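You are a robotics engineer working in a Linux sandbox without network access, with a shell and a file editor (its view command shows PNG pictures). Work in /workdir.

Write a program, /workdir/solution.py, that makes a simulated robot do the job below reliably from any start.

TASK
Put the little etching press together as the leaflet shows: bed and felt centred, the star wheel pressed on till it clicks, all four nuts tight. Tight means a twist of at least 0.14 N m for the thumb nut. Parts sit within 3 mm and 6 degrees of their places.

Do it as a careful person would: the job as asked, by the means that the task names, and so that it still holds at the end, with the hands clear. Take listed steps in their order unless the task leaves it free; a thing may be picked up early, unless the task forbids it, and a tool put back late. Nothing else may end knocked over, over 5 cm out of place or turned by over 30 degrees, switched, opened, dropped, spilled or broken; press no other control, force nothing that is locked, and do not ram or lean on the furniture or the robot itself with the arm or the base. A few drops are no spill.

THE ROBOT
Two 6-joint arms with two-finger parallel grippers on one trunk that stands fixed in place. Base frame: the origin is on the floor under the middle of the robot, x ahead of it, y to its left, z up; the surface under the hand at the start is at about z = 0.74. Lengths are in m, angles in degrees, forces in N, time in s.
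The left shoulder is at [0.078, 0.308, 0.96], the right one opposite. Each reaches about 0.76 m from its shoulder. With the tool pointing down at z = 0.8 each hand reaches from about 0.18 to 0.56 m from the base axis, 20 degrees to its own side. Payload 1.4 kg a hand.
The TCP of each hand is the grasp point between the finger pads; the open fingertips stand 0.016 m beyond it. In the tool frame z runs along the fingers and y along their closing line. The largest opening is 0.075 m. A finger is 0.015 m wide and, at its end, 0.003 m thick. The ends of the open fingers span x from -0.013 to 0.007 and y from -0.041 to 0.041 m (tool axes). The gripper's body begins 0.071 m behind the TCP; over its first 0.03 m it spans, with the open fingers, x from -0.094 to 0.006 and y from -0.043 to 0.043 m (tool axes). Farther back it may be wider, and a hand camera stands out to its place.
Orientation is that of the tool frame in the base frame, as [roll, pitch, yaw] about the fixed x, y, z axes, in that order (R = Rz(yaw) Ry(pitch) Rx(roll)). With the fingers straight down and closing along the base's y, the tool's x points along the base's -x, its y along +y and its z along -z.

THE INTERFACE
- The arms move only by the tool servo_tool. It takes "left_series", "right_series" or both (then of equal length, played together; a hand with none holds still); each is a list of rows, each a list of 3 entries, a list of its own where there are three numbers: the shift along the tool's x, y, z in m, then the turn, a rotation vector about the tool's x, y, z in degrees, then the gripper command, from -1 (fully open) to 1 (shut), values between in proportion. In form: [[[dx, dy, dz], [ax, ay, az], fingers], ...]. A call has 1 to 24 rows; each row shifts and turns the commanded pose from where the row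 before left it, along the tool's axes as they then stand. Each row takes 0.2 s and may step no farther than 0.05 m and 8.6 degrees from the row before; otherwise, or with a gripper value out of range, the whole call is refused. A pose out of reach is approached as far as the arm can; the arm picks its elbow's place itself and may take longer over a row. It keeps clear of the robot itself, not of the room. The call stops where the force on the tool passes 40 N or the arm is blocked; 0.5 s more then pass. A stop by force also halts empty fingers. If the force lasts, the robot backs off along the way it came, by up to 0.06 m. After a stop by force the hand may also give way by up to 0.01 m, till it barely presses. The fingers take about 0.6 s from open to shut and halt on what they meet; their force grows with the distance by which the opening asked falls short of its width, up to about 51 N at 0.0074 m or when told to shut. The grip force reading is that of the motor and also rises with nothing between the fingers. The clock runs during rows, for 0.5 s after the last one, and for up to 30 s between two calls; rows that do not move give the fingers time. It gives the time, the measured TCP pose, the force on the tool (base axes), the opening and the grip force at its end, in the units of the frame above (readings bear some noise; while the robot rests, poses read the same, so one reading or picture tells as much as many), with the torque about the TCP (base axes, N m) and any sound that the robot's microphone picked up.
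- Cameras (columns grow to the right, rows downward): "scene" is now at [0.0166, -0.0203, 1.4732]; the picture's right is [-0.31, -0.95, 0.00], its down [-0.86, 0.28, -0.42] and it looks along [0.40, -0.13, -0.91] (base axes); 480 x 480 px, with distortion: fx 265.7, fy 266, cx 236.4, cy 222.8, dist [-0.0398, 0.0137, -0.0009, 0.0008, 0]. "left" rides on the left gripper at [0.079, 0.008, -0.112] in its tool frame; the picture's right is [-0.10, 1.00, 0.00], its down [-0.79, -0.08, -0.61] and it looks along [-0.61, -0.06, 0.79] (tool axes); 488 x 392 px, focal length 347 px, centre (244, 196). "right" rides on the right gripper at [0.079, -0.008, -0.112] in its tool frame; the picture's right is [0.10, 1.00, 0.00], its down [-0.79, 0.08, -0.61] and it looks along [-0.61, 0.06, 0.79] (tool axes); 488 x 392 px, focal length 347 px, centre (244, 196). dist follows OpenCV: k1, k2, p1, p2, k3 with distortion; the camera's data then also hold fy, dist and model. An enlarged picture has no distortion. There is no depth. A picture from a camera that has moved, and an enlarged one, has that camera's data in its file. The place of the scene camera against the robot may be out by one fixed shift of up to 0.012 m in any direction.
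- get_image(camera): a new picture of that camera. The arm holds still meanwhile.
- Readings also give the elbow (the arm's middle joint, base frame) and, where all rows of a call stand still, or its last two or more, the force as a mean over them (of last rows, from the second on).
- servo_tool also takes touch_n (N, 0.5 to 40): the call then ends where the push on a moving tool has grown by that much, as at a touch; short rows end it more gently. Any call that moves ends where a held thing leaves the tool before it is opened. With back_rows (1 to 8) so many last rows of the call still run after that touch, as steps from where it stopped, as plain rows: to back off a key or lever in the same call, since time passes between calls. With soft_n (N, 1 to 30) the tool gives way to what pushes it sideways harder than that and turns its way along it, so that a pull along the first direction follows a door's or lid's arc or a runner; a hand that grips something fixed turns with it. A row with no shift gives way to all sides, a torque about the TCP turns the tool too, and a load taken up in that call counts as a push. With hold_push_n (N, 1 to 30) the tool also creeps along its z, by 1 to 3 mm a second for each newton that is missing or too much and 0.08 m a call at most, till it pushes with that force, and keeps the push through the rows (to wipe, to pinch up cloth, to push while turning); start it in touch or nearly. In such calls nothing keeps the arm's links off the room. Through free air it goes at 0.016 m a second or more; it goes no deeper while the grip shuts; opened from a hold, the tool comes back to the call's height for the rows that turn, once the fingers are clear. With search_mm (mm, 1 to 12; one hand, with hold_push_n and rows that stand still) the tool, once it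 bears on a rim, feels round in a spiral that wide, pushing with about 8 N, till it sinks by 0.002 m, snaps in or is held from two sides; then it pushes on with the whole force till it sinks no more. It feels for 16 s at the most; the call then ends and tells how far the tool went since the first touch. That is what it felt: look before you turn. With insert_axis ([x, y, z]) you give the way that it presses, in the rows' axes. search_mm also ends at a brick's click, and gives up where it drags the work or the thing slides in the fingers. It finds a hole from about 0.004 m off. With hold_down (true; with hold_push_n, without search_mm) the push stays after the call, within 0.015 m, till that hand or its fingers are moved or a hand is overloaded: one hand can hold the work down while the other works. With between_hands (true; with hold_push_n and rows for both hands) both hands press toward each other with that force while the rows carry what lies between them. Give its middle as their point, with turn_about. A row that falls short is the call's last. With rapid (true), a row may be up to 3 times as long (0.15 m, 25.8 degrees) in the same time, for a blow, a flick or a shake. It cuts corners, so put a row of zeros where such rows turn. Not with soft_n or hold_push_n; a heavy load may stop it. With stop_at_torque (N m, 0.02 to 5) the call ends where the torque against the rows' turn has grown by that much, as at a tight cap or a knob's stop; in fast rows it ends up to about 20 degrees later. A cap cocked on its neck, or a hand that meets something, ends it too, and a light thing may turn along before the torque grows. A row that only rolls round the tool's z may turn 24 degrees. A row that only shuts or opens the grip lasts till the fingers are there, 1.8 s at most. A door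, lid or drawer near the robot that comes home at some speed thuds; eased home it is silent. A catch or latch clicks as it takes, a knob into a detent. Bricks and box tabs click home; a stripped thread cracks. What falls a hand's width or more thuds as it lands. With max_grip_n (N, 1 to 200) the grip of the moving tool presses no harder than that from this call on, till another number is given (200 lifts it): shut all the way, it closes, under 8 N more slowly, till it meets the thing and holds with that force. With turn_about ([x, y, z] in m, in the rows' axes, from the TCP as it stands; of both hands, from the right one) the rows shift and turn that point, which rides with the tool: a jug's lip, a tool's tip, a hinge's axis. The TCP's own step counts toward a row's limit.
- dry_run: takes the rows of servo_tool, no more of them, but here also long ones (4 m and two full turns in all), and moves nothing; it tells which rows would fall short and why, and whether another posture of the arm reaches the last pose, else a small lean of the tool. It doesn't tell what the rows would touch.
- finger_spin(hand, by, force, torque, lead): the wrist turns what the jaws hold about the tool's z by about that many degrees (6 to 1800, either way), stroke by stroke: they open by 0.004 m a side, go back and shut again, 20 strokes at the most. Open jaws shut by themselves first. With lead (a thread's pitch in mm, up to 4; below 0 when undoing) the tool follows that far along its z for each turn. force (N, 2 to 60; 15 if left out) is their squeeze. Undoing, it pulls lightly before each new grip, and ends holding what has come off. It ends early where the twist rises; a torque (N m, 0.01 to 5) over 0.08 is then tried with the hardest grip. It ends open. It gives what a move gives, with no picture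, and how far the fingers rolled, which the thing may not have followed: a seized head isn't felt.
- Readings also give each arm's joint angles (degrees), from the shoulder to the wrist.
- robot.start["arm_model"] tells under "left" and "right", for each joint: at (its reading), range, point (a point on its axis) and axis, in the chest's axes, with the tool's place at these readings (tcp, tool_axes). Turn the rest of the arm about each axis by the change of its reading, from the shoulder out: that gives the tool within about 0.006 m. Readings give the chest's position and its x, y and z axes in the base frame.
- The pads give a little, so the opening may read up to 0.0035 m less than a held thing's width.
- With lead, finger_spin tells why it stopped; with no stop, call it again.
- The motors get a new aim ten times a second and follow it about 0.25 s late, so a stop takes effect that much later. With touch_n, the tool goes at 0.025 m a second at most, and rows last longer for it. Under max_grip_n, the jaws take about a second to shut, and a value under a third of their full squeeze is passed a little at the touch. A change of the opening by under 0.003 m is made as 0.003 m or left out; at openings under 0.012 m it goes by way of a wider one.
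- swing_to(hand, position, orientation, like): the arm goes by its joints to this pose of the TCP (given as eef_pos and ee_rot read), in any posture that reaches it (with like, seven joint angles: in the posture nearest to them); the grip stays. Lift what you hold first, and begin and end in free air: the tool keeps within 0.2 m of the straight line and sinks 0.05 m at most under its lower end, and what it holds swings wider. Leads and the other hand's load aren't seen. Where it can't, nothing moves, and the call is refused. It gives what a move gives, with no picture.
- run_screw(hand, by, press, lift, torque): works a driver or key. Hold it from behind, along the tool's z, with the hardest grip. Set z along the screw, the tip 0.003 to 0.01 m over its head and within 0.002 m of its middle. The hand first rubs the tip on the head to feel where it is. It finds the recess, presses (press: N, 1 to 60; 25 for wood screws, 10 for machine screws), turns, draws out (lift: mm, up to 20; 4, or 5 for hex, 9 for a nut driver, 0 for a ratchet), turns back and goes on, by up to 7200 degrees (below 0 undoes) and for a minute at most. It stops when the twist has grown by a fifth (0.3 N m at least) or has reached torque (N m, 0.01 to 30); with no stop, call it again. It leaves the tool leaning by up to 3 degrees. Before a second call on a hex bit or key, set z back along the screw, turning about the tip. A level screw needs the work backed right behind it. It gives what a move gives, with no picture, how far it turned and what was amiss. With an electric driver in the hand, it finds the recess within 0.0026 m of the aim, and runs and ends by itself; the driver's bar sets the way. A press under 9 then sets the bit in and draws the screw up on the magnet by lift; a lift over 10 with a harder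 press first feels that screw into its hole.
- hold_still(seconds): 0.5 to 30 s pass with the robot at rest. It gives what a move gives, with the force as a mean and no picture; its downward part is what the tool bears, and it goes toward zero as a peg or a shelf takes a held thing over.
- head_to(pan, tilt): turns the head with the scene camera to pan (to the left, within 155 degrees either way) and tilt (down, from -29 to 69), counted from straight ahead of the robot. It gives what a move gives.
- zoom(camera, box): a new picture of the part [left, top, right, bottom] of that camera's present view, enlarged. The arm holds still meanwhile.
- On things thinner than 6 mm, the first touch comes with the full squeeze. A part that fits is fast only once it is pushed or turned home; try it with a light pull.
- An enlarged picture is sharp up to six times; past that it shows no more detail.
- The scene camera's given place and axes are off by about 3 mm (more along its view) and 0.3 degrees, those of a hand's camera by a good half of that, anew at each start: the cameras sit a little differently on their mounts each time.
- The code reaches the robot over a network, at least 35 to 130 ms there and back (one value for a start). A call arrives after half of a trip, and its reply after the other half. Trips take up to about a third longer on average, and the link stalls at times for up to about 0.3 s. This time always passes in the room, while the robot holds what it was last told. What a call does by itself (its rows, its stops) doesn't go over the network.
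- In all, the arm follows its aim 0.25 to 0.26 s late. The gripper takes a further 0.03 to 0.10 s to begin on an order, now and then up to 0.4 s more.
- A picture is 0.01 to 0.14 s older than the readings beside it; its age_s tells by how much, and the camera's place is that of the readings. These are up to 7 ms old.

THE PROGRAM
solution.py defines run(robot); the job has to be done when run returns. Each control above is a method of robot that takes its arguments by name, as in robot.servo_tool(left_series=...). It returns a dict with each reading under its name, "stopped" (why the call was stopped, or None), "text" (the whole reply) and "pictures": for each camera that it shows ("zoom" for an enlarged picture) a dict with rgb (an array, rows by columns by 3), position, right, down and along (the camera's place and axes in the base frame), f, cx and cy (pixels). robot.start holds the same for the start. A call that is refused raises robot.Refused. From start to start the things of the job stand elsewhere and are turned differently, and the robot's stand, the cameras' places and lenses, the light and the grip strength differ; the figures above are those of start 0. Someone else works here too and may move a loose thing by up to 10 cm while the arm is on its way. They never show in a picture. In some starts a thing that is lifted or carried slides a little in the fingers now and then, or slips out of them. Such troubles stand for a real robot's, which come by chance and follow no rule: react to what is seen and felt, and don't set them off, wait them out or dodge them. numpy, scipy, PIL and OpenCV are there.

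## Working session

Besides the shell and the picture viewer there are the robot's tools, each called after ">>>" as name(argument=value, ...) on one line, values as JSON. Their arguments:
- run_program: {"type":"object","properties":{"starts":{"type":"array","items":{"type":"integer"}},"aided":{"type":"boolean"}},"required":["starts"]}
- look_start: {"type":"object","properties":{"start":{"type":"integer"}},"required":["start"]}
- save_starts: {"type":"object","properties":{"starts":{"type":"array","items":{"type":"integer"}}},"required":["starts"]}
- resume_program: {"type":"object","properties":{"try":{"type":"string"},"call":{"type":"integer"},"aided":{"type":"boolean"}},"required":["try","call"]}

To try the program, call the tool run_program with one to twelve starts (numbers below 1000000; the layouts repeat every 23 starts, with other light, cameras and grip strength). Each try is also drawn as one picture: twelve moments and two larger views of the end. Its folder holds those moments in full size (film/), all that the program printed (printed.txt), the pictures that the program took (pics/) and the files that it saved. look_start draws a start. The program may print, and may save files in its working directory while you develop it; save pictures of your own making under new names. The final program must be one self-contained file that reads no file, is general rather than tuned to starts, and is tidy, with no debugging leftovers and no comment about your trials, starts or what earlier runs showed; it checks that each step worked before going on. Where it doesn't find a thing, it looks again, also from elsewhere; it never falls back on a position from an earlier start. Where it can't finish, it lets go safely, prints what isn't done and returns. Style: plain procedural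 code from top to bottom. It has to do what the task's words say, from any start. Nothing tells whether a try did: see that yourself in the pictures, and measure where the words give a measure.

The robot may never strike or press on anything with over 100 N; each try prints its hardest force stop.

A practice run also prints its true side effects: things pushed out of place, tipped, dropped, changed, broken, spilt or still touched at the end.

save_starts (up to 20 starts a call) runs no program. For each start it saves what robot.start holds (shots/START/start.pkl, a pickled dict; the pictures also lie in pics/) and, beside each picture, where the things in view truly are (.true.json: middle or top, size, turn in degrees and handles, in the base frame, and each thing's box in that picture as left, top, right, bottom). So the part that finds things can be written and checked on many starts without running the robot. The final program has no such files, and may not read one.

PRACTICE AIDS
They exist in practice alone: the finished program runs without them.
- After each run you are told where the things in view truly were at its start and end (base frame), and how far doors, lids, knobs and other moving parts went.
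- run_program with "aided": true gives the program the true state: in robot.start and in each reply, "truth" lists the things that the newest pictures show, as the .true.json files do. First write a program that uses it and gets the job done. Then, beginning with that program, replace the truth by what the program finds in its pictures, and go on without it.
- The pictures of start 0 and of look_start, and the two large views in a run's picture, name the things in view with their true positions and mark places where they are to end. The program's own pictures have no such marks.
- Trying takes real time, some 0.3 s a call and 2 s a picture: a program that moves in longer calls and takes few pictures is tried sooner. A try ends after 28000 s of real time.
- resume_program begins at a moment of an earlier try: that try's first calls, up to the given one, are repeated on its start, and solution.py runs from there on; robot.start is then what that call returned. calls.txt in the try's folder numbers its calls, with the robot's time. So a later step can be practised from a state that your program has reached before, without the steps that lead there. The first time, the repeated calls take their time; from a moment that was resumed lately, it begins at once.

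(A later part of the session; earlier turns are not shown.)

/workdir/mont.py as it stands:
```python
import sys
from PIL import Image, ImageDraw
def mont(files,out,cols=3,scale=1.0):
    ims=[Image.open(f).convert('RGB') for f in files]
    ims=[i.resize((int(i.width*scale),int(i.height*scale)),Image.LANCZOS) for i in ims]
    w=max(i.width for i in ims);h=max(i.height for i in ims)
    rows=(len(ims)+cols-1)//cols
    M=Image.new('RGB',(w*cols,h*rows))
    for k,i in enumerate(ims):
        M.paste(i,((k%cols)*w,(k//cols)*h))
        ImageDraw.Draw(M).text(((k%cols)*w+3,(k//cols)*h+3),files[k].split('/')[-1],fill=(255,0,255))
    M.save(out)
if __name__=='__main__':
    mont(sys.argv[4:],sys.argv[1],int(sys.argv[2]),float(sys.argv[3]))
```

```bash
cd /workdir; cat > L.sh <<'EOF'
#!/bin/bash
# L.sh run start [pattern-to-drop]
grep -vE "^\S+ \S+    (slide|see)|^  |^Traceback|^<run_path>|${3:-XXXX}" runs/$1_start$2/printed.txt | cut -c1-${W:-165}
EOF
chmod +x L.sh; ./L.sh 031 0 "arrive|together|checkpoint" | head -90
```

```text
[32 t74] [[12.83 12.83]
 [ 0.   35.8 ]] [array([ 448.99, -408.7 ,  740.  ]), array([431.95, 121.01, 740.  ])] []
[32 t74] better_stances [array([344., -80.,   0.]), array([374., -80.,   0.])] 
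[42 t122] grip nut right True cost 7.1 open 22.7 hold [ -1.   0.  16.  23. 178.  -0.] lean 1 
[45 t128]   STOP servo_tool stopped in row 6 (right hand): the held thing left the tool
[45 t128] TROUBLE the nut slipped out of the right hand
[50 t136] better_stances [array([344., -80.,   0.]), array([374., -80.,   0.])] 
[60 t166] grip nut right True cost 7.1 open 22.6 hold [ -1.   0.  16.  23. 178.  -0.] lean 1 
[67 t182]   STOP servo_tool stopped in row 5 (right hand): touch
[70 t185] put_down [ 408. -596.  747.    0.    0.   30.] 
[70 t185] better_stances [array([344., -80.,   0.]), array([374., -80.,   0.])] 
[84 t219] grip base left True cost 6.0 open 17.9 hold [-78.  43.  51.  98.  98. -45.] lean 50 
[95 t237] grip base right True cost 4.0 open 9.9 hold [ 76. -35.  56.   0. 180.   0.] lean 0 
[106 t255] haul miss [ 0.3 -8.3  0.  -0.  -0.  -0. ] 
[106 t255] better_stances [] 
[118 t284] grip cheek left True cost 1.5 open 32.3 hold [ 23.   6. 110. 110. 110. -30.] lean 30 
[123 t294] measure True cheek miss [  -0.2   -6.2 -148.7   -2.    -0.6   -0.4] in hand [  50.  -23.   98. -110. -111.   30.] 
[126 t296] measure True cheek miss [  -3.8   -5.2 -151.    -0.5    0.6   -0.6] in hand [  50.  -23.   97. -110. -111.   30.] 
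[129 t298] measure True cheek miss [   2.    -1.6 -141.5   -0.2   -0.3   -0. ] in hand [  50.  -23.   97. -110. -111.   30.] 
[131 t303]   STOP servo_tool stopped in row 8 (left hand): the held thing left the tool
[131 t303] TROUBLE the cheek slipped out of the left hand
[215 t523] better_stances [] 
[310 t759] grip cheek left True cost 1.5 open 32.3 hold [ 23.   6. 110. 110. 110. -30.] lean 30 
[315 t768] measure True cheek miss [   8.1  -12.7 -150.3   -1.8   -0.5   -0.7] in hand [  49.  -23.   98. -110. -110.   29.] 
[318 t771] measure True cheek miss [  -1.1   -4.4 -148.2   -0.7    0.1    0. ] in hand [  49.  -23.   98. -110. -110.   29.] 
[321 t773] measure True cheek miss [  -0.5   -2.7 -142.4   -0.4    0.3    0.2] in hand [  49.  -23.   98. -110. -110.   29.] 
[322 t776] line_up miss [   0.6   -0.5 -141.7   -0.3    0.1    0.1] 
[324 t780]   STOP servo_tool stopped in row 4 (left hand): touch
[326 t780] measure True cheek miss [   0.5   -1.  -121.4    0.1    0.5   -0.6] in hand [  49.  -23.   97. -110. -110.   29.] 
[327 t782]   STOP servo_tool stopped in row 6 (left hand): touch
[329 t782] measure True cheek miss [   1.4   -0.3 -113.2    0.6    0.4   -0.3] in hand [  49.  -23.   98. -109. -111.   29.] 
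[330 t784]   STOP servo_tool stopped in row 3 (left hand): touch
[332 t784] measure True cheek miss [   1.3   -1.  -113.6    0.2    0.2   -0.5] in hand [  49.  -23.   97. -110. -110.   29.] 
[332 t784] lower False drop 0.0 miss [   1.3   -1.  -113.6    0.2    0.2   -0.5] 
[336 t789] measure True cheek miss [   6.    -6.8 -143.    -1.2   -0.6    0.2] in hand [  49.  -23.   97. -109. -110.   29.] 
[339 t792] measure True cheek miss [  -0.3   -0.9 -142.3   -0.4    0.2    0.1] in hand [  49.  -23.   98. -109. -111.   29.] 
[340 t794] line_up miss [   0.3   -0.2 -141.8   -0.1   -0.     0.2] 
[342 t799]   STOP servo_tool stopped in row 6 (left hand): touch
[344 t799] measure True cheek miss [   1.1   -0.3 -113.1    0.2    0.1   -0.1] in hand [  50.  -23.   97. -109. -110.   30.] 
[345 t801]   STOP servo_tool stopped in row 3 (left hand): touch
[347 t801] measure True cheek miss [   1.2   -0.9 -113.4   -0.1    0.1   -0.5] in hand [  51.  -23.   97. -109. -110.   30.] 
[347 t801] lower False drop 0.0 miss [   1.2   -0.9 -113.4   -0.1    0.1   -0.5] 
[350 t809] measure True cheek miss [   2.1   -2.6 -147.9   -0.9   -0.4   -0.1] in hand [  51.  -23.   97. -109. -110.   30.] 
[354 t816] measure True cheek miss [   5.    -6.3 -144.    -0.9   -0.8    0.1] in hand [  51.  -23.   97. -109. -110.   30.] 
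[357 t818] measure True cheek miss [   1.    -1.6 -142.5   -0.1   -0.1   -0. ] in hand [  51.  -23.   97. -109. -110.   30.] 
[359 t823] line_up miss [  -0.5   -0.4 -142.6    0.1    0.1   -0.1] 
[361 t828]   STOP servo_tool stopped in row 6 (left hand): touch
[363 t828] measure True cheek miss [   1.4    0.4 -112.4   -0.1    0.     0.1] in hand [  52.  -23.   96. -108. -110.   30.] 
[364 t830]   STOP servo_tool stopped in row 3 (left hand): touch
[366 t830] measure True cheek miss [   1.4    0.8 -112.4    0.1    0.1   -0. ] in hand [  52.  -23.   96. -108. -110.   30.] 
[366 t830] lower False drop 0.0 miss [   1.4    0.8 -112.4    0.1    0.1   -0. ] 
[370 t835] measure True cheek miss [   5.3   -6.4 -144.1   -1.    -1.    -0.1] in hand [  52.  -23.   96. -108. -110.   30.] 
[373 t838] measure True cheek miss [   0.3   -1.7 -143.3   -0.    -0.1   -0. ] in hand [  51.  -23.   96. -108. -110.   30.] 
[373 t838] line_up miss [   0.3   -1.7 -143.3   -0.    -0.1   -0. ] 
[374 t840]   STOP servo_tool stopped in row 5 (left hand): touch
[376 t840] measure True cheek miss [   1.2   -2.3 -140.8    0.1    0.3    0.1] in hand [  51.  -23.   97. -108. -110.   30.] 
[376 t840] lower False drop 0.0 miss [   1.2   -2.3 -140.8    0.1    0.3    0.1] 
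[380 t844] measure True cheek miss [   5.9   -6.8 -144.6   -0.9   -1.     0.3] in hand [  51.  -23.   97. -109. -110.   30.] 
[383 t846] measure True cheek miss [   0.5   -1.3 -142.4   -0.4    0.1    0.1] in hand [  51.  -23.   97. -109. -110.   30.] 
[384 t849] line_up miss [   0.5    0.5 -142.5   -0.4    0.1   -0.1] 
[386 t853]   STOP servo_tool stopped in row 4 (left hand): touch
[388 t853] measure True cheek miss [   1.5    0.1 -123.3    0.4    0.2    0. ] in hand [  52.  -23.   96. -108. -110.   30.] 
[389 t855]   STOP servo_tool stopped in row 3 (left hand): touch
[391 t855] measure True cheek miss [   1.5    0.1 -123.3    0.6    0.2    0.1] in hand [  52.  -23.   96. -108. -110.   30.] 
[391 t855] lower False drop 0.0 miss [   1.5    0.1 -123.3    0.6    0.2    0.1] 
[395 t859] measure True cheek miss [   4.2   -8.2 -143.3   -1.4   -0.7   -0.3] in hand [  52.  -23.   96. -108. -110.   30.] 
[398 t862] measure True cheek miss [   0.6   -1.9 -143.9   -0.    -0.2    0.1] in hand [  52.  -23.   96. -108. -110.   31.] 
[402 t871] line_up miss [  -1.5   -0.1 -144.7    0.1   -0.1    0. ] 
[403 t873]   STOP servo_tool stopped in row 5 (left hand): touch
[405 t873] measure True cheek miss [  -1.2   -2.1 -140.3   -0.     0.    -0.2] in hand [  51.  -23.   97. -108. -110.   31.] 
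[405 t873] lower False drop 0.0 miss [  -1.2   -2.1 -140.3   -0.     0.    -0.2] 
[409 t876] measure True cheek miss [   5.1   -6.3 -145.    -1.1   -1.3    0.3] in hand [  52.  -23.   96. -108. -110.   31.] 
[412 t879] measure True cheek miss [   2.4   -2.6 -142.2   -0.4   -0.1    0.2] in hand [  52.  -23.   97. -108. -110.   31.] 
[413 t882] line_up miss [   1.    -0.5 -142.7   -0.1    0.    -0. ] 
[415 t886]   STOP servo_tool stopped in row 4 (left hand): touch
[417 t886] measure True cheek miss [   0.8   -0.2 -120.9    0.6    0.6   -0. ] in hand [  51.  -24.   97. -108. -110.   30.] 
[418 t889]   STOP servo_tool stopped in row 6 (left hand): touch
[420 t889] measure True cheek miss [   1.5    0.2 -113.3    0.8    0.3   -0.1] in hand [  52.  -24.   96. -108. -110.   30.] 
[421 t891]   STOP servo_tool stopped in row 4 (left hand): touch
[423 t891] measure True cheek miss [   1.4    0.2 -113.     0.7    0.1   -0. ] in hand [  52.  -24.   96. -108. -110.   30.] 
[423 t891] lower False drop 0.0 miss [   1.4    0.2 -113.     0.7    0.1   -0. ] 
[427 t896] measure True cheek miss [   3.9   -5.8 -144.    -0.7   -0.1    0.1] in hand [  52.  -24.   96. -108. -110.   30.] 
[430 t898] measure True cheek miss [   0.4   -0.1 -143.3   -0.2   -0.1    0.1] in hand [  52.  -24.   96. -108. -110.   30.] 
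[433 t905] line_up miss [  -0.2    1.2 -142.4    0.1   -0.     0. ] 
[435 t910]   STOP servo_tool stopped in row 6 (left hand): touch
[437 t910] measure True cheek miss [   1.3    0.1 -113.2   -0.4    0.1    0. ] in hand [  54.  -24.   95. -107. -109.   32.] 
[438 t912]   STOP servo_tool stopped in row 4 (left hand): touch
[440 t912] measure True cheek miss [   1.3   -0.4 -113.5   -0.7   -0.    -0.4] in hand [  54.  -24.   94. -107. -108.   32.] 
[440 t912] lower False drop 0.0 miss [   1.3   -0.4 -113.5   -0.7   -0.    -0.4] 
[443 t920] measure True cheek miss [   2.1   -3.3 -146.1   -0.8   -0.2    0.2] in hand [  54.  -24.   95. -107. -109.   32.] 
```

View /workdir/runs/031_start0/film.png

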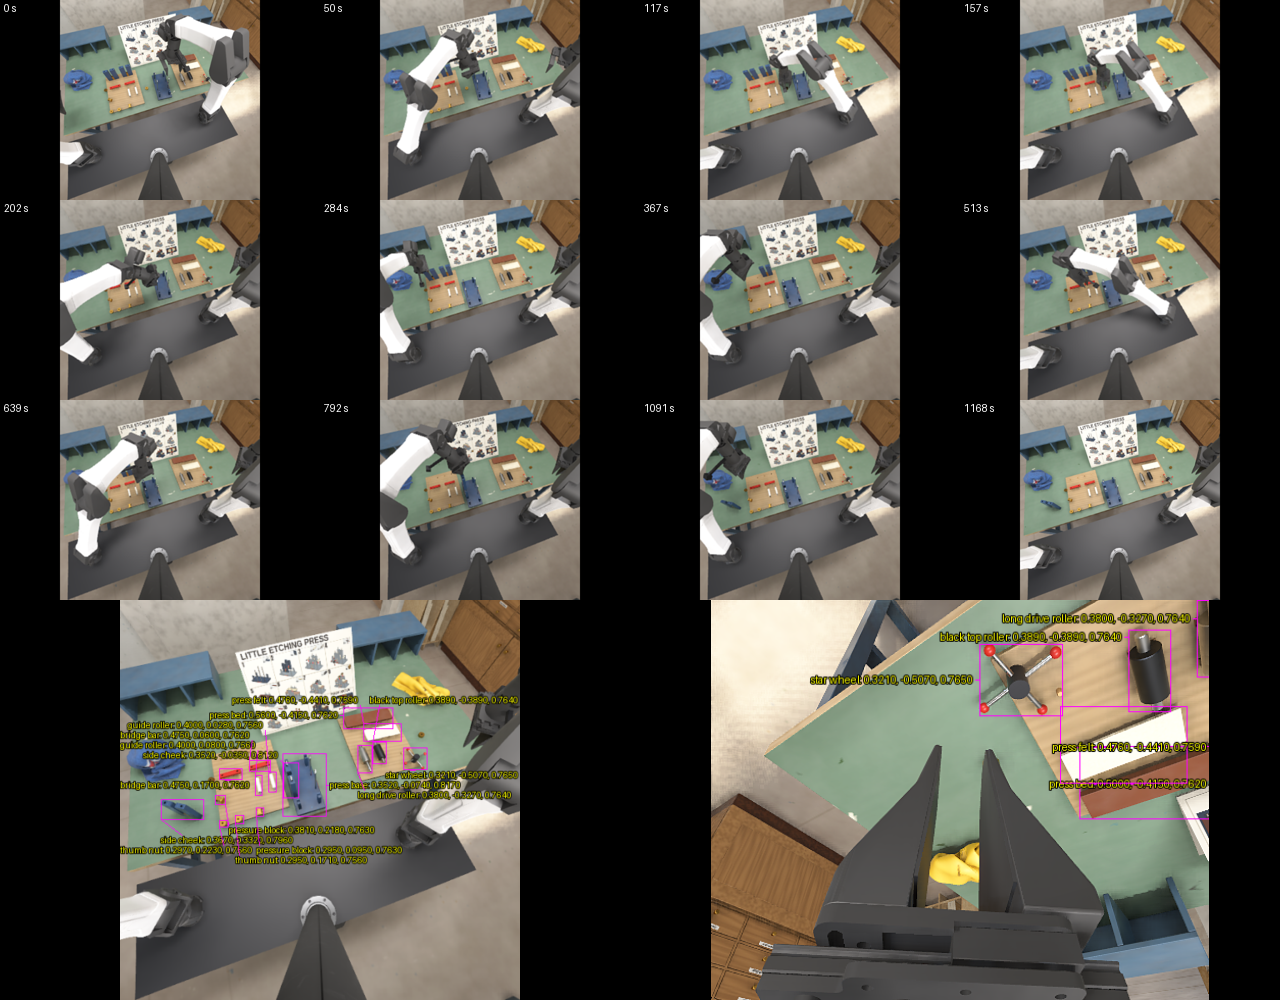

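```bash
cd /workdir; ./L.sh 031 1 "arrive|together|checkpoint|line_up" | cut -c1-135 | head -120
```

```text
[30 t78] [[45.08 45.08]
 [ 0.   15.37]] [array([ 431.09, -354.54,  740.  ]), array([442.39, 167.05, 740.  ])] []
[30 t78] better_stances [array([332., -70., -90.]), array([ 362.,  -50., -165.])] 
[42 t134] grip nut left True cost 7.1 open 22.7 hold [ -1.  -0.  16. -23. 178.   0.] lean 0 
[48 t143]   STOP servo_tool stopped in row 6 (left hand): touch
[51 t146] put_down [312. 124. 756.   0.   0.   0.] 
[51 t146] better_stances [array([332., -70., -90.]), array([ 362.,  -50., -165.])] 
[61 t166] grip base left True cost 6.0 open 18.0 hold [-78. -43.  51. -98.  98.  45.] lean 50 
[71 t184] grip base right True cost 4.3 open 18.0 hold [  78.   40.   56.  116. -116.   21.] lean 20 
[82 t202] haul miss [ 4.  -3.3 -0.   0.  -0.  -2.1] 
[82 t202] better_stances [] 
[93 t228] grip cheek left True cost 2.6 open 32.3 hold [ 23.   7. 109. 104. 104. -38.] lean 41 
[98 t236] measure True cheek miss [   0.5   11.  -149.5    2.1   -0.1   -0.7] in hand [  64.  -23.   88. -103. -104.   38.] 
[101 t238] measure True cheek miss [   1.2    9.5 -142.4    1.7   -0.4   -0.2] in hand [  65.  -23.   87. -103. -104.   38.] 
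[104 t241] measure True cheek miss [  -0.1    1.  -140.6    0.1    0.1   -0. ] in hand [  65.  -23.   87. -103. -104.   38.] 
[108 t249]   STOP servo_tool stopped in row 7 (left hand): touch
[110 t249] measure True cheek miss [   1.1   -0.3 -137.4   -0.1   -0.3   -0.4] in hand [  65.  -23.   87. -103. -104.   38.] 
[110 t249] lower False drop 0.0 miss [   1.1   -0.3 -137.4   -0.1   -0.3   -0.4] 
[114 t253] measure True cheek miss [  -2.7   11.8 -142.9    2.3    0.7   -0.1] in hand [  65.  -24.   87. -103. -104.   38.] 
[117 t256] measure True cheek miss [  -0.5    0.9 -140.7    0.3   -0.2    0.2] in hand [  65.  -24.   87. -103. -104.   38.] 
[124 t270] measure True cheek miss [ 0.5 -1.1  0.2 -0.1 -0.1 -0.4] in hand [  65.  -23.   86. -103. -104.   38.] 
[124 t270] lower True drop 0.0 miss [ 0.5 -1.1  0.2 -0.1 -0.1 -0.4] 
[128 t273] measure True cheek miss [ 0.5 -0.7 -0.8 -0.3  0.1 -0.5] in hand  
[128 t273] release 0 [('cheek', array([ 0.5, -0.7, -0.8, -0.3,  0.1, -0.5]))] 
[139 t292] grip cheek left True cost 0.7 open 32.3 hold [-23.   5. 111. 116. 116. -21.] lean 20 
[144 t302] measure True cheek miss [  -2.     6.5 -155.9    1.2    0.3   -0.5] in hand [  28.   22.  101. -116. -116.   20.] 
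[147 t304] measure True cheek miss [  -1.9    3.9 -145.     0.8    0.5   -0.1] in hand [  29.   21.  101. -116. -116.   20.] 
[150 t306] measure True cheek miss [   1.1    0.1 -142.4    0.1   -0.3    0.2] in hand [  29.   21.  101. -116. -116.   20.] 
[156 t318] measure True cheek miss [ 0.6 -0.5 -1.6 -0.2 -0.2  0. ] in hand [  29.   22.  101. -116. -116.   20.] 
[156 t318] lower True drop 0.0 miss [ 0.6 -0.5 -1.6 -0.2 -0.2  0. ] 
[160 t323] measure True cheek miss [ 0.4 -0.5 -0.3 -0.1  0.1  0.1] in hand  
[160 t323] release 1 [('cheek', array([ 0.4, -0.5, -0.3, -0.1,  0.1,  0.1]))] 
[170 t339] grip guide left True cost 7.1 open 12.5 hold [  0.  -1.  15. 127. 127.  -0.] lean 1 
[175 t348] measure True guide miss [  1.2  -0.4 -34.1  -0.2   0.   -0.7] in hand [  1.  -1.  17. 127. 126.   2.] 
[178 t350] measure True guide miss [  1.3   0.5 -21.4  -0.1   0.    0.2] in hand [  2.  -1.  16. 127. 126.   2.] 
[181 t353] measure True guide miss [  0.3   0.9 -16.6   0.3   0.    0.1] in hand [  2.  -1.  16. 127. 126.   2.] 
[184 t361]   STOP servo_tool stopped in row 11 (left hand): touch
[186 t361] measure True guide miss [ 0.3 -0.2 -0.8  0.4  0.  -0.3] in hand [  2.  -1.  16. 127. 126.   1.] 
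[186 t361] lower True drop 0.0 miss [ 0.3 -0.2 -0.8  0.4  0.  -0.3] 
[190 t364] measure True guide miss [-0.3  0.  -1.8  2.8  0.  -0.3] in hand  
[190 t364] release 0 [('guide', array([-0.3,  0. , -1.8,  2.8,  0. , -0.3]))] 
[194 t372] grip guide left False cost 10.7 open 22.5 hold [  0.   5.  14. 116. 116. -21.] lean 20 
[207 t396] grip guide left True cost 10.7 open 12.5 hold [  0.   5.  14. 116. 116. -21.] lean 19 
[212 t405] measure True guide miss [  1.8   0.3 -35.2  -0.4   0.    0.3] in hand [  -2.   -0.   15. -116. -116.   21.] 
[215 t408] measure True guide miss [  0.3   0.5 -19.7  -0.    0.    0.1] in hand [  -2.   -0.   15. -116. -116.   21.] 
[218 t411] measure True guide miss [  1.3   0.3 -15.4   0.3   0.   -0.1] in hand [  -2.   -0.   15. -116. -116.   21.] 
[222 t419]   STOP servo_tool stopped in row 3 (left hand): touch
[224 t419] measure True guide miss [  1.2  -0.4 -15.3  -0.5   0.   -0.4] in hand [  -3.   -0.   15. -116. -116.   21.] 
[224 t419] lower False drop 0.0 miss [  1.2  -0.4 -15.3  -0.5   0.   -0.4] 
[228 t423] measure True guide miss [  1.   -2.  -23.2  -0.    0.    0.1] in hand [  -3.   -0.   15. -116. -116.   21.] 
[231 t426] measure True guide miss [ -0.1   1.  -16.5   0.2   0.   -0. ] in hand [  -3.   -0.   15. -116. -116.   21.] 
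[233 t431]   STOP servo_tool stopped in row 4 (left hand): touch
[235 t431] measure True guide miss [ -1.1   2.2 -11.7   0.6   0.   -0.1] in hand [  -3.   -0.   15. -116. -116.   21.] 
[235 t431] lower False drop 0.0 miss [ -1.1   2.2 -11.7   0.6   0.   -0.1] 
[239 t440] measure True guide miss [  1.   -2.3 -20.6  -0.5   0.    0.2] in hand [  -3.   -0.   15. -116. -116.   20.] 
[244 t448] measure True guide miss [  0.4   2.  -21.    0.2   0.   -0. ] in hand [  -3.   -0.   15. -116. -116.   21.] 
[247 t451] measure True guide miss [ -0.3   0.1 -16.5   0.2   0.   -0. ] in hand [  -3.   -0.   15. -116. -116.   21.] 
[248 t453]   STOP servo_tool stopped in row 5 (left hand): touch
[250 t453] measure True guide miss [ -0.8   0.6 -12.8   0.5   0.   -0.3] in hand [  -3.   -0.   16. -116. -116.   21.] 
[250 t453] lower False drop 0.0 miss [ -0.8   0.6 -12.8   0.5   0.   -0.3] 
[254 t458] measure True guide miss [ -0.6   0.5 -19.9   0.    0.   -0.1] in hand [  -3.   -0.   15. -116. -116.   21.] 
[257 t461] measure True guide miss [ -0.2  -1.3 -15.8   0.3   0.    0.2] in hand [  -3.   -0.   15. -116. -116.   21.] 
[261 t465] measure True guide miss [ 0.5 -1.1  1.1 -0.5  0.   0.3] in hand [  -2.   -0.   16. -116. -117.   21.] 
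[261 t465] lower True drop 0.0 miss [ 0.5 -1.1  1.1 -0.5  0.   0.3] 
[265 t470] measure True guide miss [ 0.6 -0.2  0.1  0.2  0.  -0.1] in hand  
[265 t470] release 1 [('guide', array([-0. , -0.1, -1.5,  2.8,  0. , -0.3]))] 
[276 t495] grip drive right True cost 23.0 open 29.5 hold [   0.  -11.   12. -122.  122.   11.] lean 9 
[281 t507] measure True drive miss [-10.4   3.  -97.7  -0.3   0.   -1.2] in hand [  -9.    1.   12.  123. -123.   -8.] 
[284 t509] measure True drive miss [ -3.2  -1.3 -90.   -0.3   0.   -0.1] in hand [  -9.    1.   12.  123. -123.   -8.] 
[287 t512] measure True drive miss [ -0.6   0.4 -87.4  -0.1   0.    0.1] in hand [  -9.    1.   12.  123. -123.   -8.] 
[290 t520]   STOP servo_tool stopped in row 9 (right hand): touch
[292 t520] measure True drive miss [  1.7   1.5 -80.3   0.8   0.   -0.1] in hand [  -9.    0.   12.  123. -123.   -9.] 
[292 t520] lower False drop 38.0 miss [  1.7   1.5 -80.3   0.8   0.   -0.1] 
[296 t524] measure True drive miss [ -4.2  -2.4 -89.5  -0.6   0.    0.3] in hand [  -9.    0.   12.  123. -123.   -9.] 
[299 t527] measure True drive miss [ -0.5   0.9 -88.6   0.1   0.   -0.2] in hand [  -9.    0.   12.  123. -122.   -9.] 
[301 t532]   STOP servo_tool stopped in row 8 (right hand): touch
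[303 t532] measure True drive miss [  1.8   1.4 -80.    0.9   0.   -0.4] in hand [  -9.    0.   12.  122. -122.   -9.] 
[304 t534]   STOP servo_tool stopped in row 5 (right hand): touch
[306 t534] measure True drive miss [  2.7   0.2 -77.    6.5   0.   -2.1] in hand [  -9.    1.   12.  118. -117.  -11.] 
[307 t536]   STOP servo_tool stopped in row 4 (right hand): touch
[309 t536] measure True drive miss [  2.7  -0.1 -77.    6.4   0.   -1.8] in hand [  -9.    0.   12.  117. -116.  -11.] 
[309 t536] lower False drop 38.0 miss [  2.7  -0.1 -77.    6.4   0.   -1.8] 
[313 t546] measure True drive miss [ -3.9   2.4 -92.2   0.5   0.   -1.3] in hand [  -9.    0.   12.  117. -115.  -11.] 
[316 t554]   TEXT servo_tool right hand out of reach, approached as far as the arm can: row 1 (row 1: joint 6 at its end (1 is at the s
[318 t554] measure True drive miss [ -3.9   1.4 -91.2   0.3   0.   -1.3] in hand [  -9.    0.   12.  117. -115.  -11.] 
[319 t555]   TEXT servo_tool right hand out of reach, approached as far as the arm can: row 1 (row 1: joint 6 at its end (1 is at the s
[321 t555] measure True drive miss [ -2.7   1.1 -93.7   0.2   0.   -1.1] in hand [  -9.    0.   12.  117. -115.  -11.] 
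[322 t556]   TEXT servo_tool right hand out of reach, approached as far as the arm can: row 1 (row 1: joint 6 at its end (1 is at the s
[323 t557]   TEXT servo_tool right hand out of reach, approached as far as the arm can: row 1 (row 1: joint 6 at its end (1 is at the s
[324 t558]   TEXT servo_tool right hand out of reach, approached as far as the arm can: row 1 (row 1: joint 6 at its end (1 is at the s
[325 t559]   TEXT servo_tool right hand out of reach, approached as far as the arm can: row 1 (row 1: joint 6 at its end (1 is at the s
[329 t565] measure True drive miss [  1.   -2.1 -36.6   1.1   0.   -0.9] in hand [  -9.    0.   12.  116. -115.  -12.] 
[329 t565] lower True drop 38.0 miss [  1.   -2.1 -36.6   1.1   0.   -0.9] 
[331 t568]   TEXT servo_tool right hand out of reach, approached as far as the arm can: row 2 (row 2: joint 6 at its end (1 is at the s
[333 t568] measure True drive miss [ 1.  -1.   0.2 -0.1  0.  -0.3] in hand  
[333 t568] release 0 [('drive', array([ 1. , -1. ,  0.2, -0.1,  0. , -0.3]))] 
[344 t591] grip wheel right True cost 13.2 open 20.3 hold [ -8.   8.  33.  47. 113. -27.] lean 60 
[350 t605] measure True wheel miss [-5.  27.1  4.8 -1.9  0.   0.1] in hand [  24.    0.   26.  -46. -112.   27.] 
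[353 t608] measure True wheel miss [-2.  25.9  5.9  0.5  0.  -0.1] in hand [  25.    1.   26.  -46. -112.   27.] 
[356 t611] measure True wheel miss [ 1.  16.1 -0.3  0.2  0.  -0. ] in hand [  25.    1.   26.  -46. -112.   27.] 
[363 t622] measure True wheel miss [ 1.4  1.5  0.   0.9  0.  -0.1] in hand [  25.    1.   26.  -46. -112.   27.] 
[363 t622] lower True drop 0.0 miss [ 1.4  1.5  0.   0.9  0.  -0.1] 
[364 t626] push_in None (12,) F [-5.62 11.88  0.49] T [-0.13 -0.12  0.04] miss [ 2.9 -2.   2.1  3.6  0.  -1. ] 
[365 t628] push_in None (18,) F [-11.18  16.14   3.85] T [-0.09 -0.05  0.11] miss [ 4.5 -4.8  4.4  7.   0.  -1.2] 
[373 t646]   STOP servo_tool stopped in row 5 (left hand): touch
[374 t648] hold_down True F [ 1.7  -2.77 19.8 ] 
[375 t650] push_in None (23,) F [-11.88  13.26   8.27] T [-0.06 -0.09  0.16] miss [ 7.3 -5.9 11.4 16.2  0.  -2.9] 
[376 t652]   TEXT servo_tool right hand out of reach, approached as far as the arm can: row 6 (row 6: the arm would meet the robot's bo
[376 t652] push_in fell short (27,) F [-18.99  18.9   12.27] T [ 0.01 -0.01  0.22] miss [ 8.  -8.7 15.1 20.6  0.  -3.7] 
[377 t653]   TEXT servo_tool right hand out of reach, approached as far as the arm can: row 1 (row 1: the arm would meet the robot's bo
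[377 t653] push_in fell short (30,) F [-19.6  19.3  12.5] T [-0.01 -0.05  0.17] miss [ 8.1 -8.7 15.1 20.8  0.  -3.7] 
[378 t654]   TEXT servo_tool right hand out of reach, approached as far as the arm can: row 1 (row 1: the arm would meet the robot's bo
[378 t654] push_in fell short (30,) F [-20.8  19.7  13.4] T [ 0.01 -0.08  0.24] miss [ 8.2 -8.9 15.3 21.   0.  -3.6] 
[383 t665] measure False wheel miss [ 9.  -8.7 15.5 21.5  0.  -3.7] in hand [  25.    1.   26.  -46. -112.   27.] 
[386 t669] measure True wheel miss [ 2.1  0.6  0.7 -7.5  0.   3.5] in hand [  22.    1.   21.  -49. -111.   29.] 
[389 t674]   TEXT servo_tool right hand out of reach, approached as far as the arm can: row 2 (row 2: joint 4 at its end (1 is at the s
[391 t674] measure False wheel miss [ 0.  0. -0. -0.  0.  0.] in hand  
[394 t684] measure False wheel miss [ 0.  0. -0. -0.  0.  0.] in hand  
[396 t693] TROUBLE the wheel does not sit right
[432 t768] TROUBLE no way to take the wheel
```

```bash
cd /workdir; ./L.sh 031 12 "arrive|together|checkpoint|line_up|measure" | cut -c1-135 | head -70
```

```text
[30 t78] [[76.44 76.44]
 [ 0.    3.44]] [array([ 446.18, -367.54,  740.  ]), array([454.9 , 162.75, 740.  ])] []
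[30 t78] better_stances [array([ 332.,  -90., -105.]), array([332., -90., -75.])] 
[43 t140] grip base left True cost 6.0 open 17.9 hold [-78. -43.  51. -98.  98.  45.] lean 50 
[52 t157] grip base right True cost 5.9 open 17.9 hold [  78.   41.   56.  110. -110.   30.] lean 30 
[63 t177] haul miss [ 6.8  0.3  0.  -0.  -0.  -1.2] 
[63 t177] better_stances [] 
[76 t208] grip cheek left True cost 2.6 open 32.2 hold [ 23.   7. 109. 104. 104. -38.] lean 41 
[92 t232] lower True drop 0.0 miss [ 0.5 -1.1 -1.4 -0.1 -0.2  0.5] 
[96 t236] release 0 [('cheek', array([ 0.9, -1.1, -0.4, -0.3, -0.1,  0.3]))] 
[107 t254] grip cheek left True cost 2.6 open 32.2 hold [-23.   7. 109. 104. 104. -38.] lean 41 
[124 t281] lower True drop 0.0 miss [-0.5  0.2 -0.8  0.4  0.5 -0.2] 
[128 t285] release 1 [('cheek', array([ 0.8, -0.9, -0.2, -0.2, -0.1,  0.1]))] 
[132 t294] grip guide left False cost 7.1 open 25.2 hold [  0.  -1.  15. 127. 127.  -0.] lean 2 
[141 t305] grip guide left True cost 7.1 open 12.5 hold [  0.  -1.  15. 127. 127.  -0.] lean 1 
[154 t326]   STOP servo_tool stopped in row 12 (left hand): touch
[156 t326] lower True drop 0.0 miss [-0.8  0.9 -1.4  1.3  0.   0.5] 
[160 t328] release 0 [('guide', array([-0.9,  0.3, -1.5,  3.2,  0. , -0. ]))] 
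[168 t356] grip guide right False cost 15.9 open 20.0 hold [  0.  13.  14. 116. 116. -21.] lean 21 
[181 t385]   STOP servo_tool stopped in row 6 (left hand): touch
[182 t386] grip guide left False cost 14.2 open 19.5 hold [  0.   7.  13. 110. 110. -30.] lean 29 
[191 t398]   STOP servo_tool stopped in row 6 (left hand): touch
[192 t399] grip guide left False cost 14.2 open 19.5 hold [  0.   7.  13. 110. 110. -30.] lean 29 
[201 t410]   STOP servo_tool stopped in row 6 (left hand): touch
[202 t412] grip guide left False cost 14.2 open 19.5 hold [  0.   7.  13. 110. 110. -30.] lean 29 
[210 t421]   STOP servo_tool stopped in row 6 (left hand): touch
[211 t422] grip guide left False cost 14.2 open 19.5 hold [  0.   7.  13. 110. 110. -30.] lean 29 
[219 t431]   STOP servo_tool stopped in row 6 (left hand): touch
[220 t433] grip guide left False cost 14.2 open 19.5 hold [  0.   7.  13. 110. 110. -30.] lean 29 
[228 t442]   STOP servo_tool stopped in row 6 (left hand): touch
[229 t443] grip guide left False cost 14.2 open 19.5 hold [  0.   7.  13. 110. 110. -30.] lean 29 
[237 t452]   STOP servo_tool stopped in row 6 (left hand): touch
[238 t454] grip guide left False cost 14.2 open 19.5 hold [  0.   7.  13. 110. 110. -30.] lean 29 
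[246 t463]   STOP servo_tool stopped in row 6 (left hand): touch
[247 t464] grip guide left False cost 14.2 open 19.5 hold [  0.   7.  13. 110. 110. -30.] lean 29 
[255 t473]   STOP servo_tool stopped in row 6 (left hand): touch
[256 t474] grip guide left False cost 14.2 open 19.5 hold [  0.   7.  13. 110. 110. -30.] lean 29 
[264 t484]   STOP servo_tool stopped in row 6 (left hand): touch
[265 t485] grip guide left False cost 14.2 open 19.5 hold [  0.   7.  13. 110. 110. -30.] lean 29 
[273 t494]   STOP servo_tool stopped in row 6 (left hand): touch
[274 t495] grip guide left False cost 14.2 open 19.5 hold [ -2.   7.  13. 109. 104. -19.] lean 29 
[282 t504]   STOP servo_tool stopped in row 6 (left hand): touch
[283 t506] grip guide left False cost 14.2 open 19.5 hold [ -2.   7.  13. 109. 104. -19.] lean 29 
[283 t506] TROUBLE no headway with the guide
[296 t533]   STOP servo_tool stopped in row 6 (left hand): touch
[297 t534] grip guide left False cost 14.2 open 19.5 hold [ -2.   7.  13. 109. 104. -19.] lean 29 
[297 t534] TROUBLE no way to take the guide
[300 t546] TROUBLE no way to take the guide
[300 t546] TROUBLE no way to take the guide
[300 t546] TROUBLE no way to take the guide
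```

```bash
cd /workdir; ls runs/031_start12 | grep -E "v_01(6[0-9]|7[0-9]|8[0-9])"; python3 mont.py /tmp/m.png 4 0.65 runs/031_start12/v_0131* runs/031_start12/v_0132* runs/031_start12/v_016[5-8]* runs/031_start12/v_017[2-9]* runs/031_start1/v_038[2-6]* runs/031_start1/v_039[0-4]*
```

```text
v_0160_scene_guide.jpg
v_0168_right_guide.jpg
v_0176_left_guide.jpg
v_0179_left_guide.jpg
v_0185_left_guide.jpg
v_0188_left_guide.jpgTraceback (most recent call last):
  File "/workdir/mont.py", line 14, in <module>
    mont(sys.argv[4:],sys.argv[1],int(sys.argv[2]),float(sys.argv[3]))
    ~~~~^^^^^^^^^^^^^^^^^^^^^^^^^^^^^^^^^^^^^^^^^^^^^^^^^^^^^^^^^^^^^^
  File "/workdir/mont.py", line 4, in mont
    ims=[Image.open(f).convert('RGB') for f in files]
         ~~~~~~~~~~^^^
    fp = builtins.open(filename, "rb")
FileNotFoundError: [Errno 2] No such file or directory: 'runs/031_start12/v_0131*'
```

View /tmp/m.png

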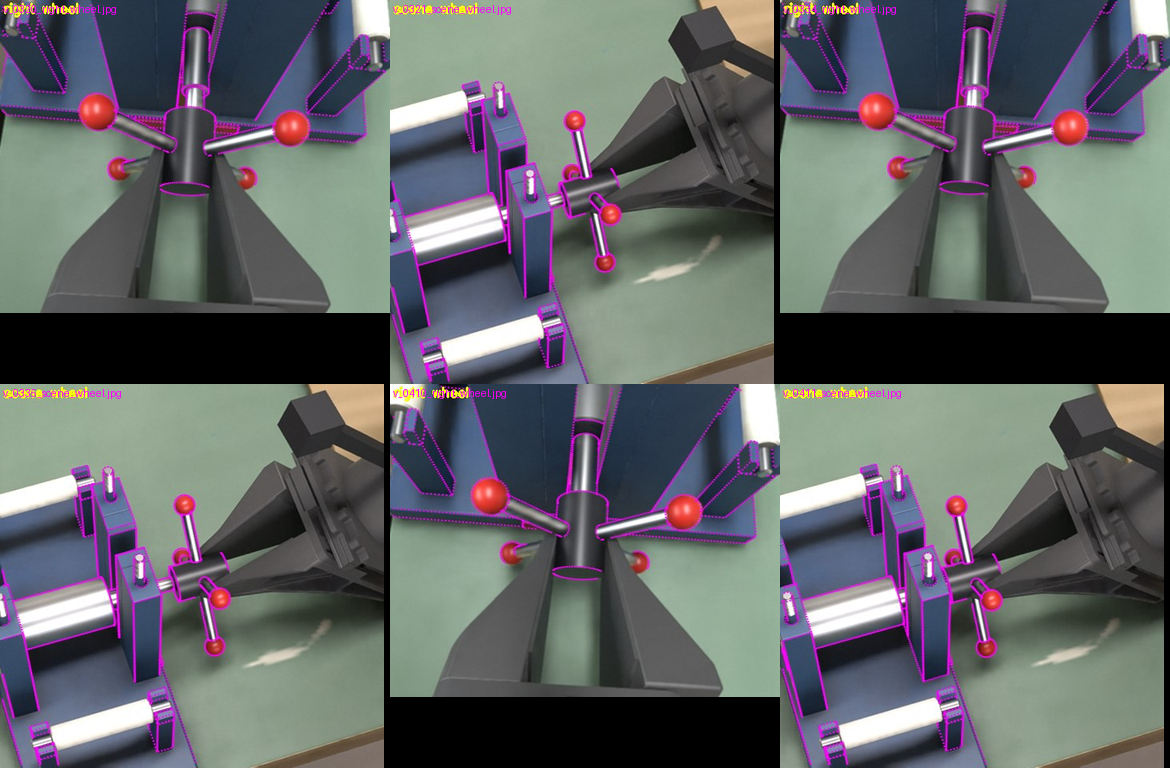

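```bash
cd /workdir; sed -i "s/ims=\[Image.open(f)/files=[f for f in files if __import__('os').path.exists(f)];ims=[Image.open(f)/" mont.py; python3 mont.py /tmp/m.png 4 0.7 runs/031_start12/v_0132* runs/031_start12/v_016[5-8]* runs/031_start12/v_017[2-9]* runs/031_start1/v_036[2-3]* runs/031_start1/v_038[2-6]* runs/031_start1/v_039[0-4]*
```

```text
(no output)
```

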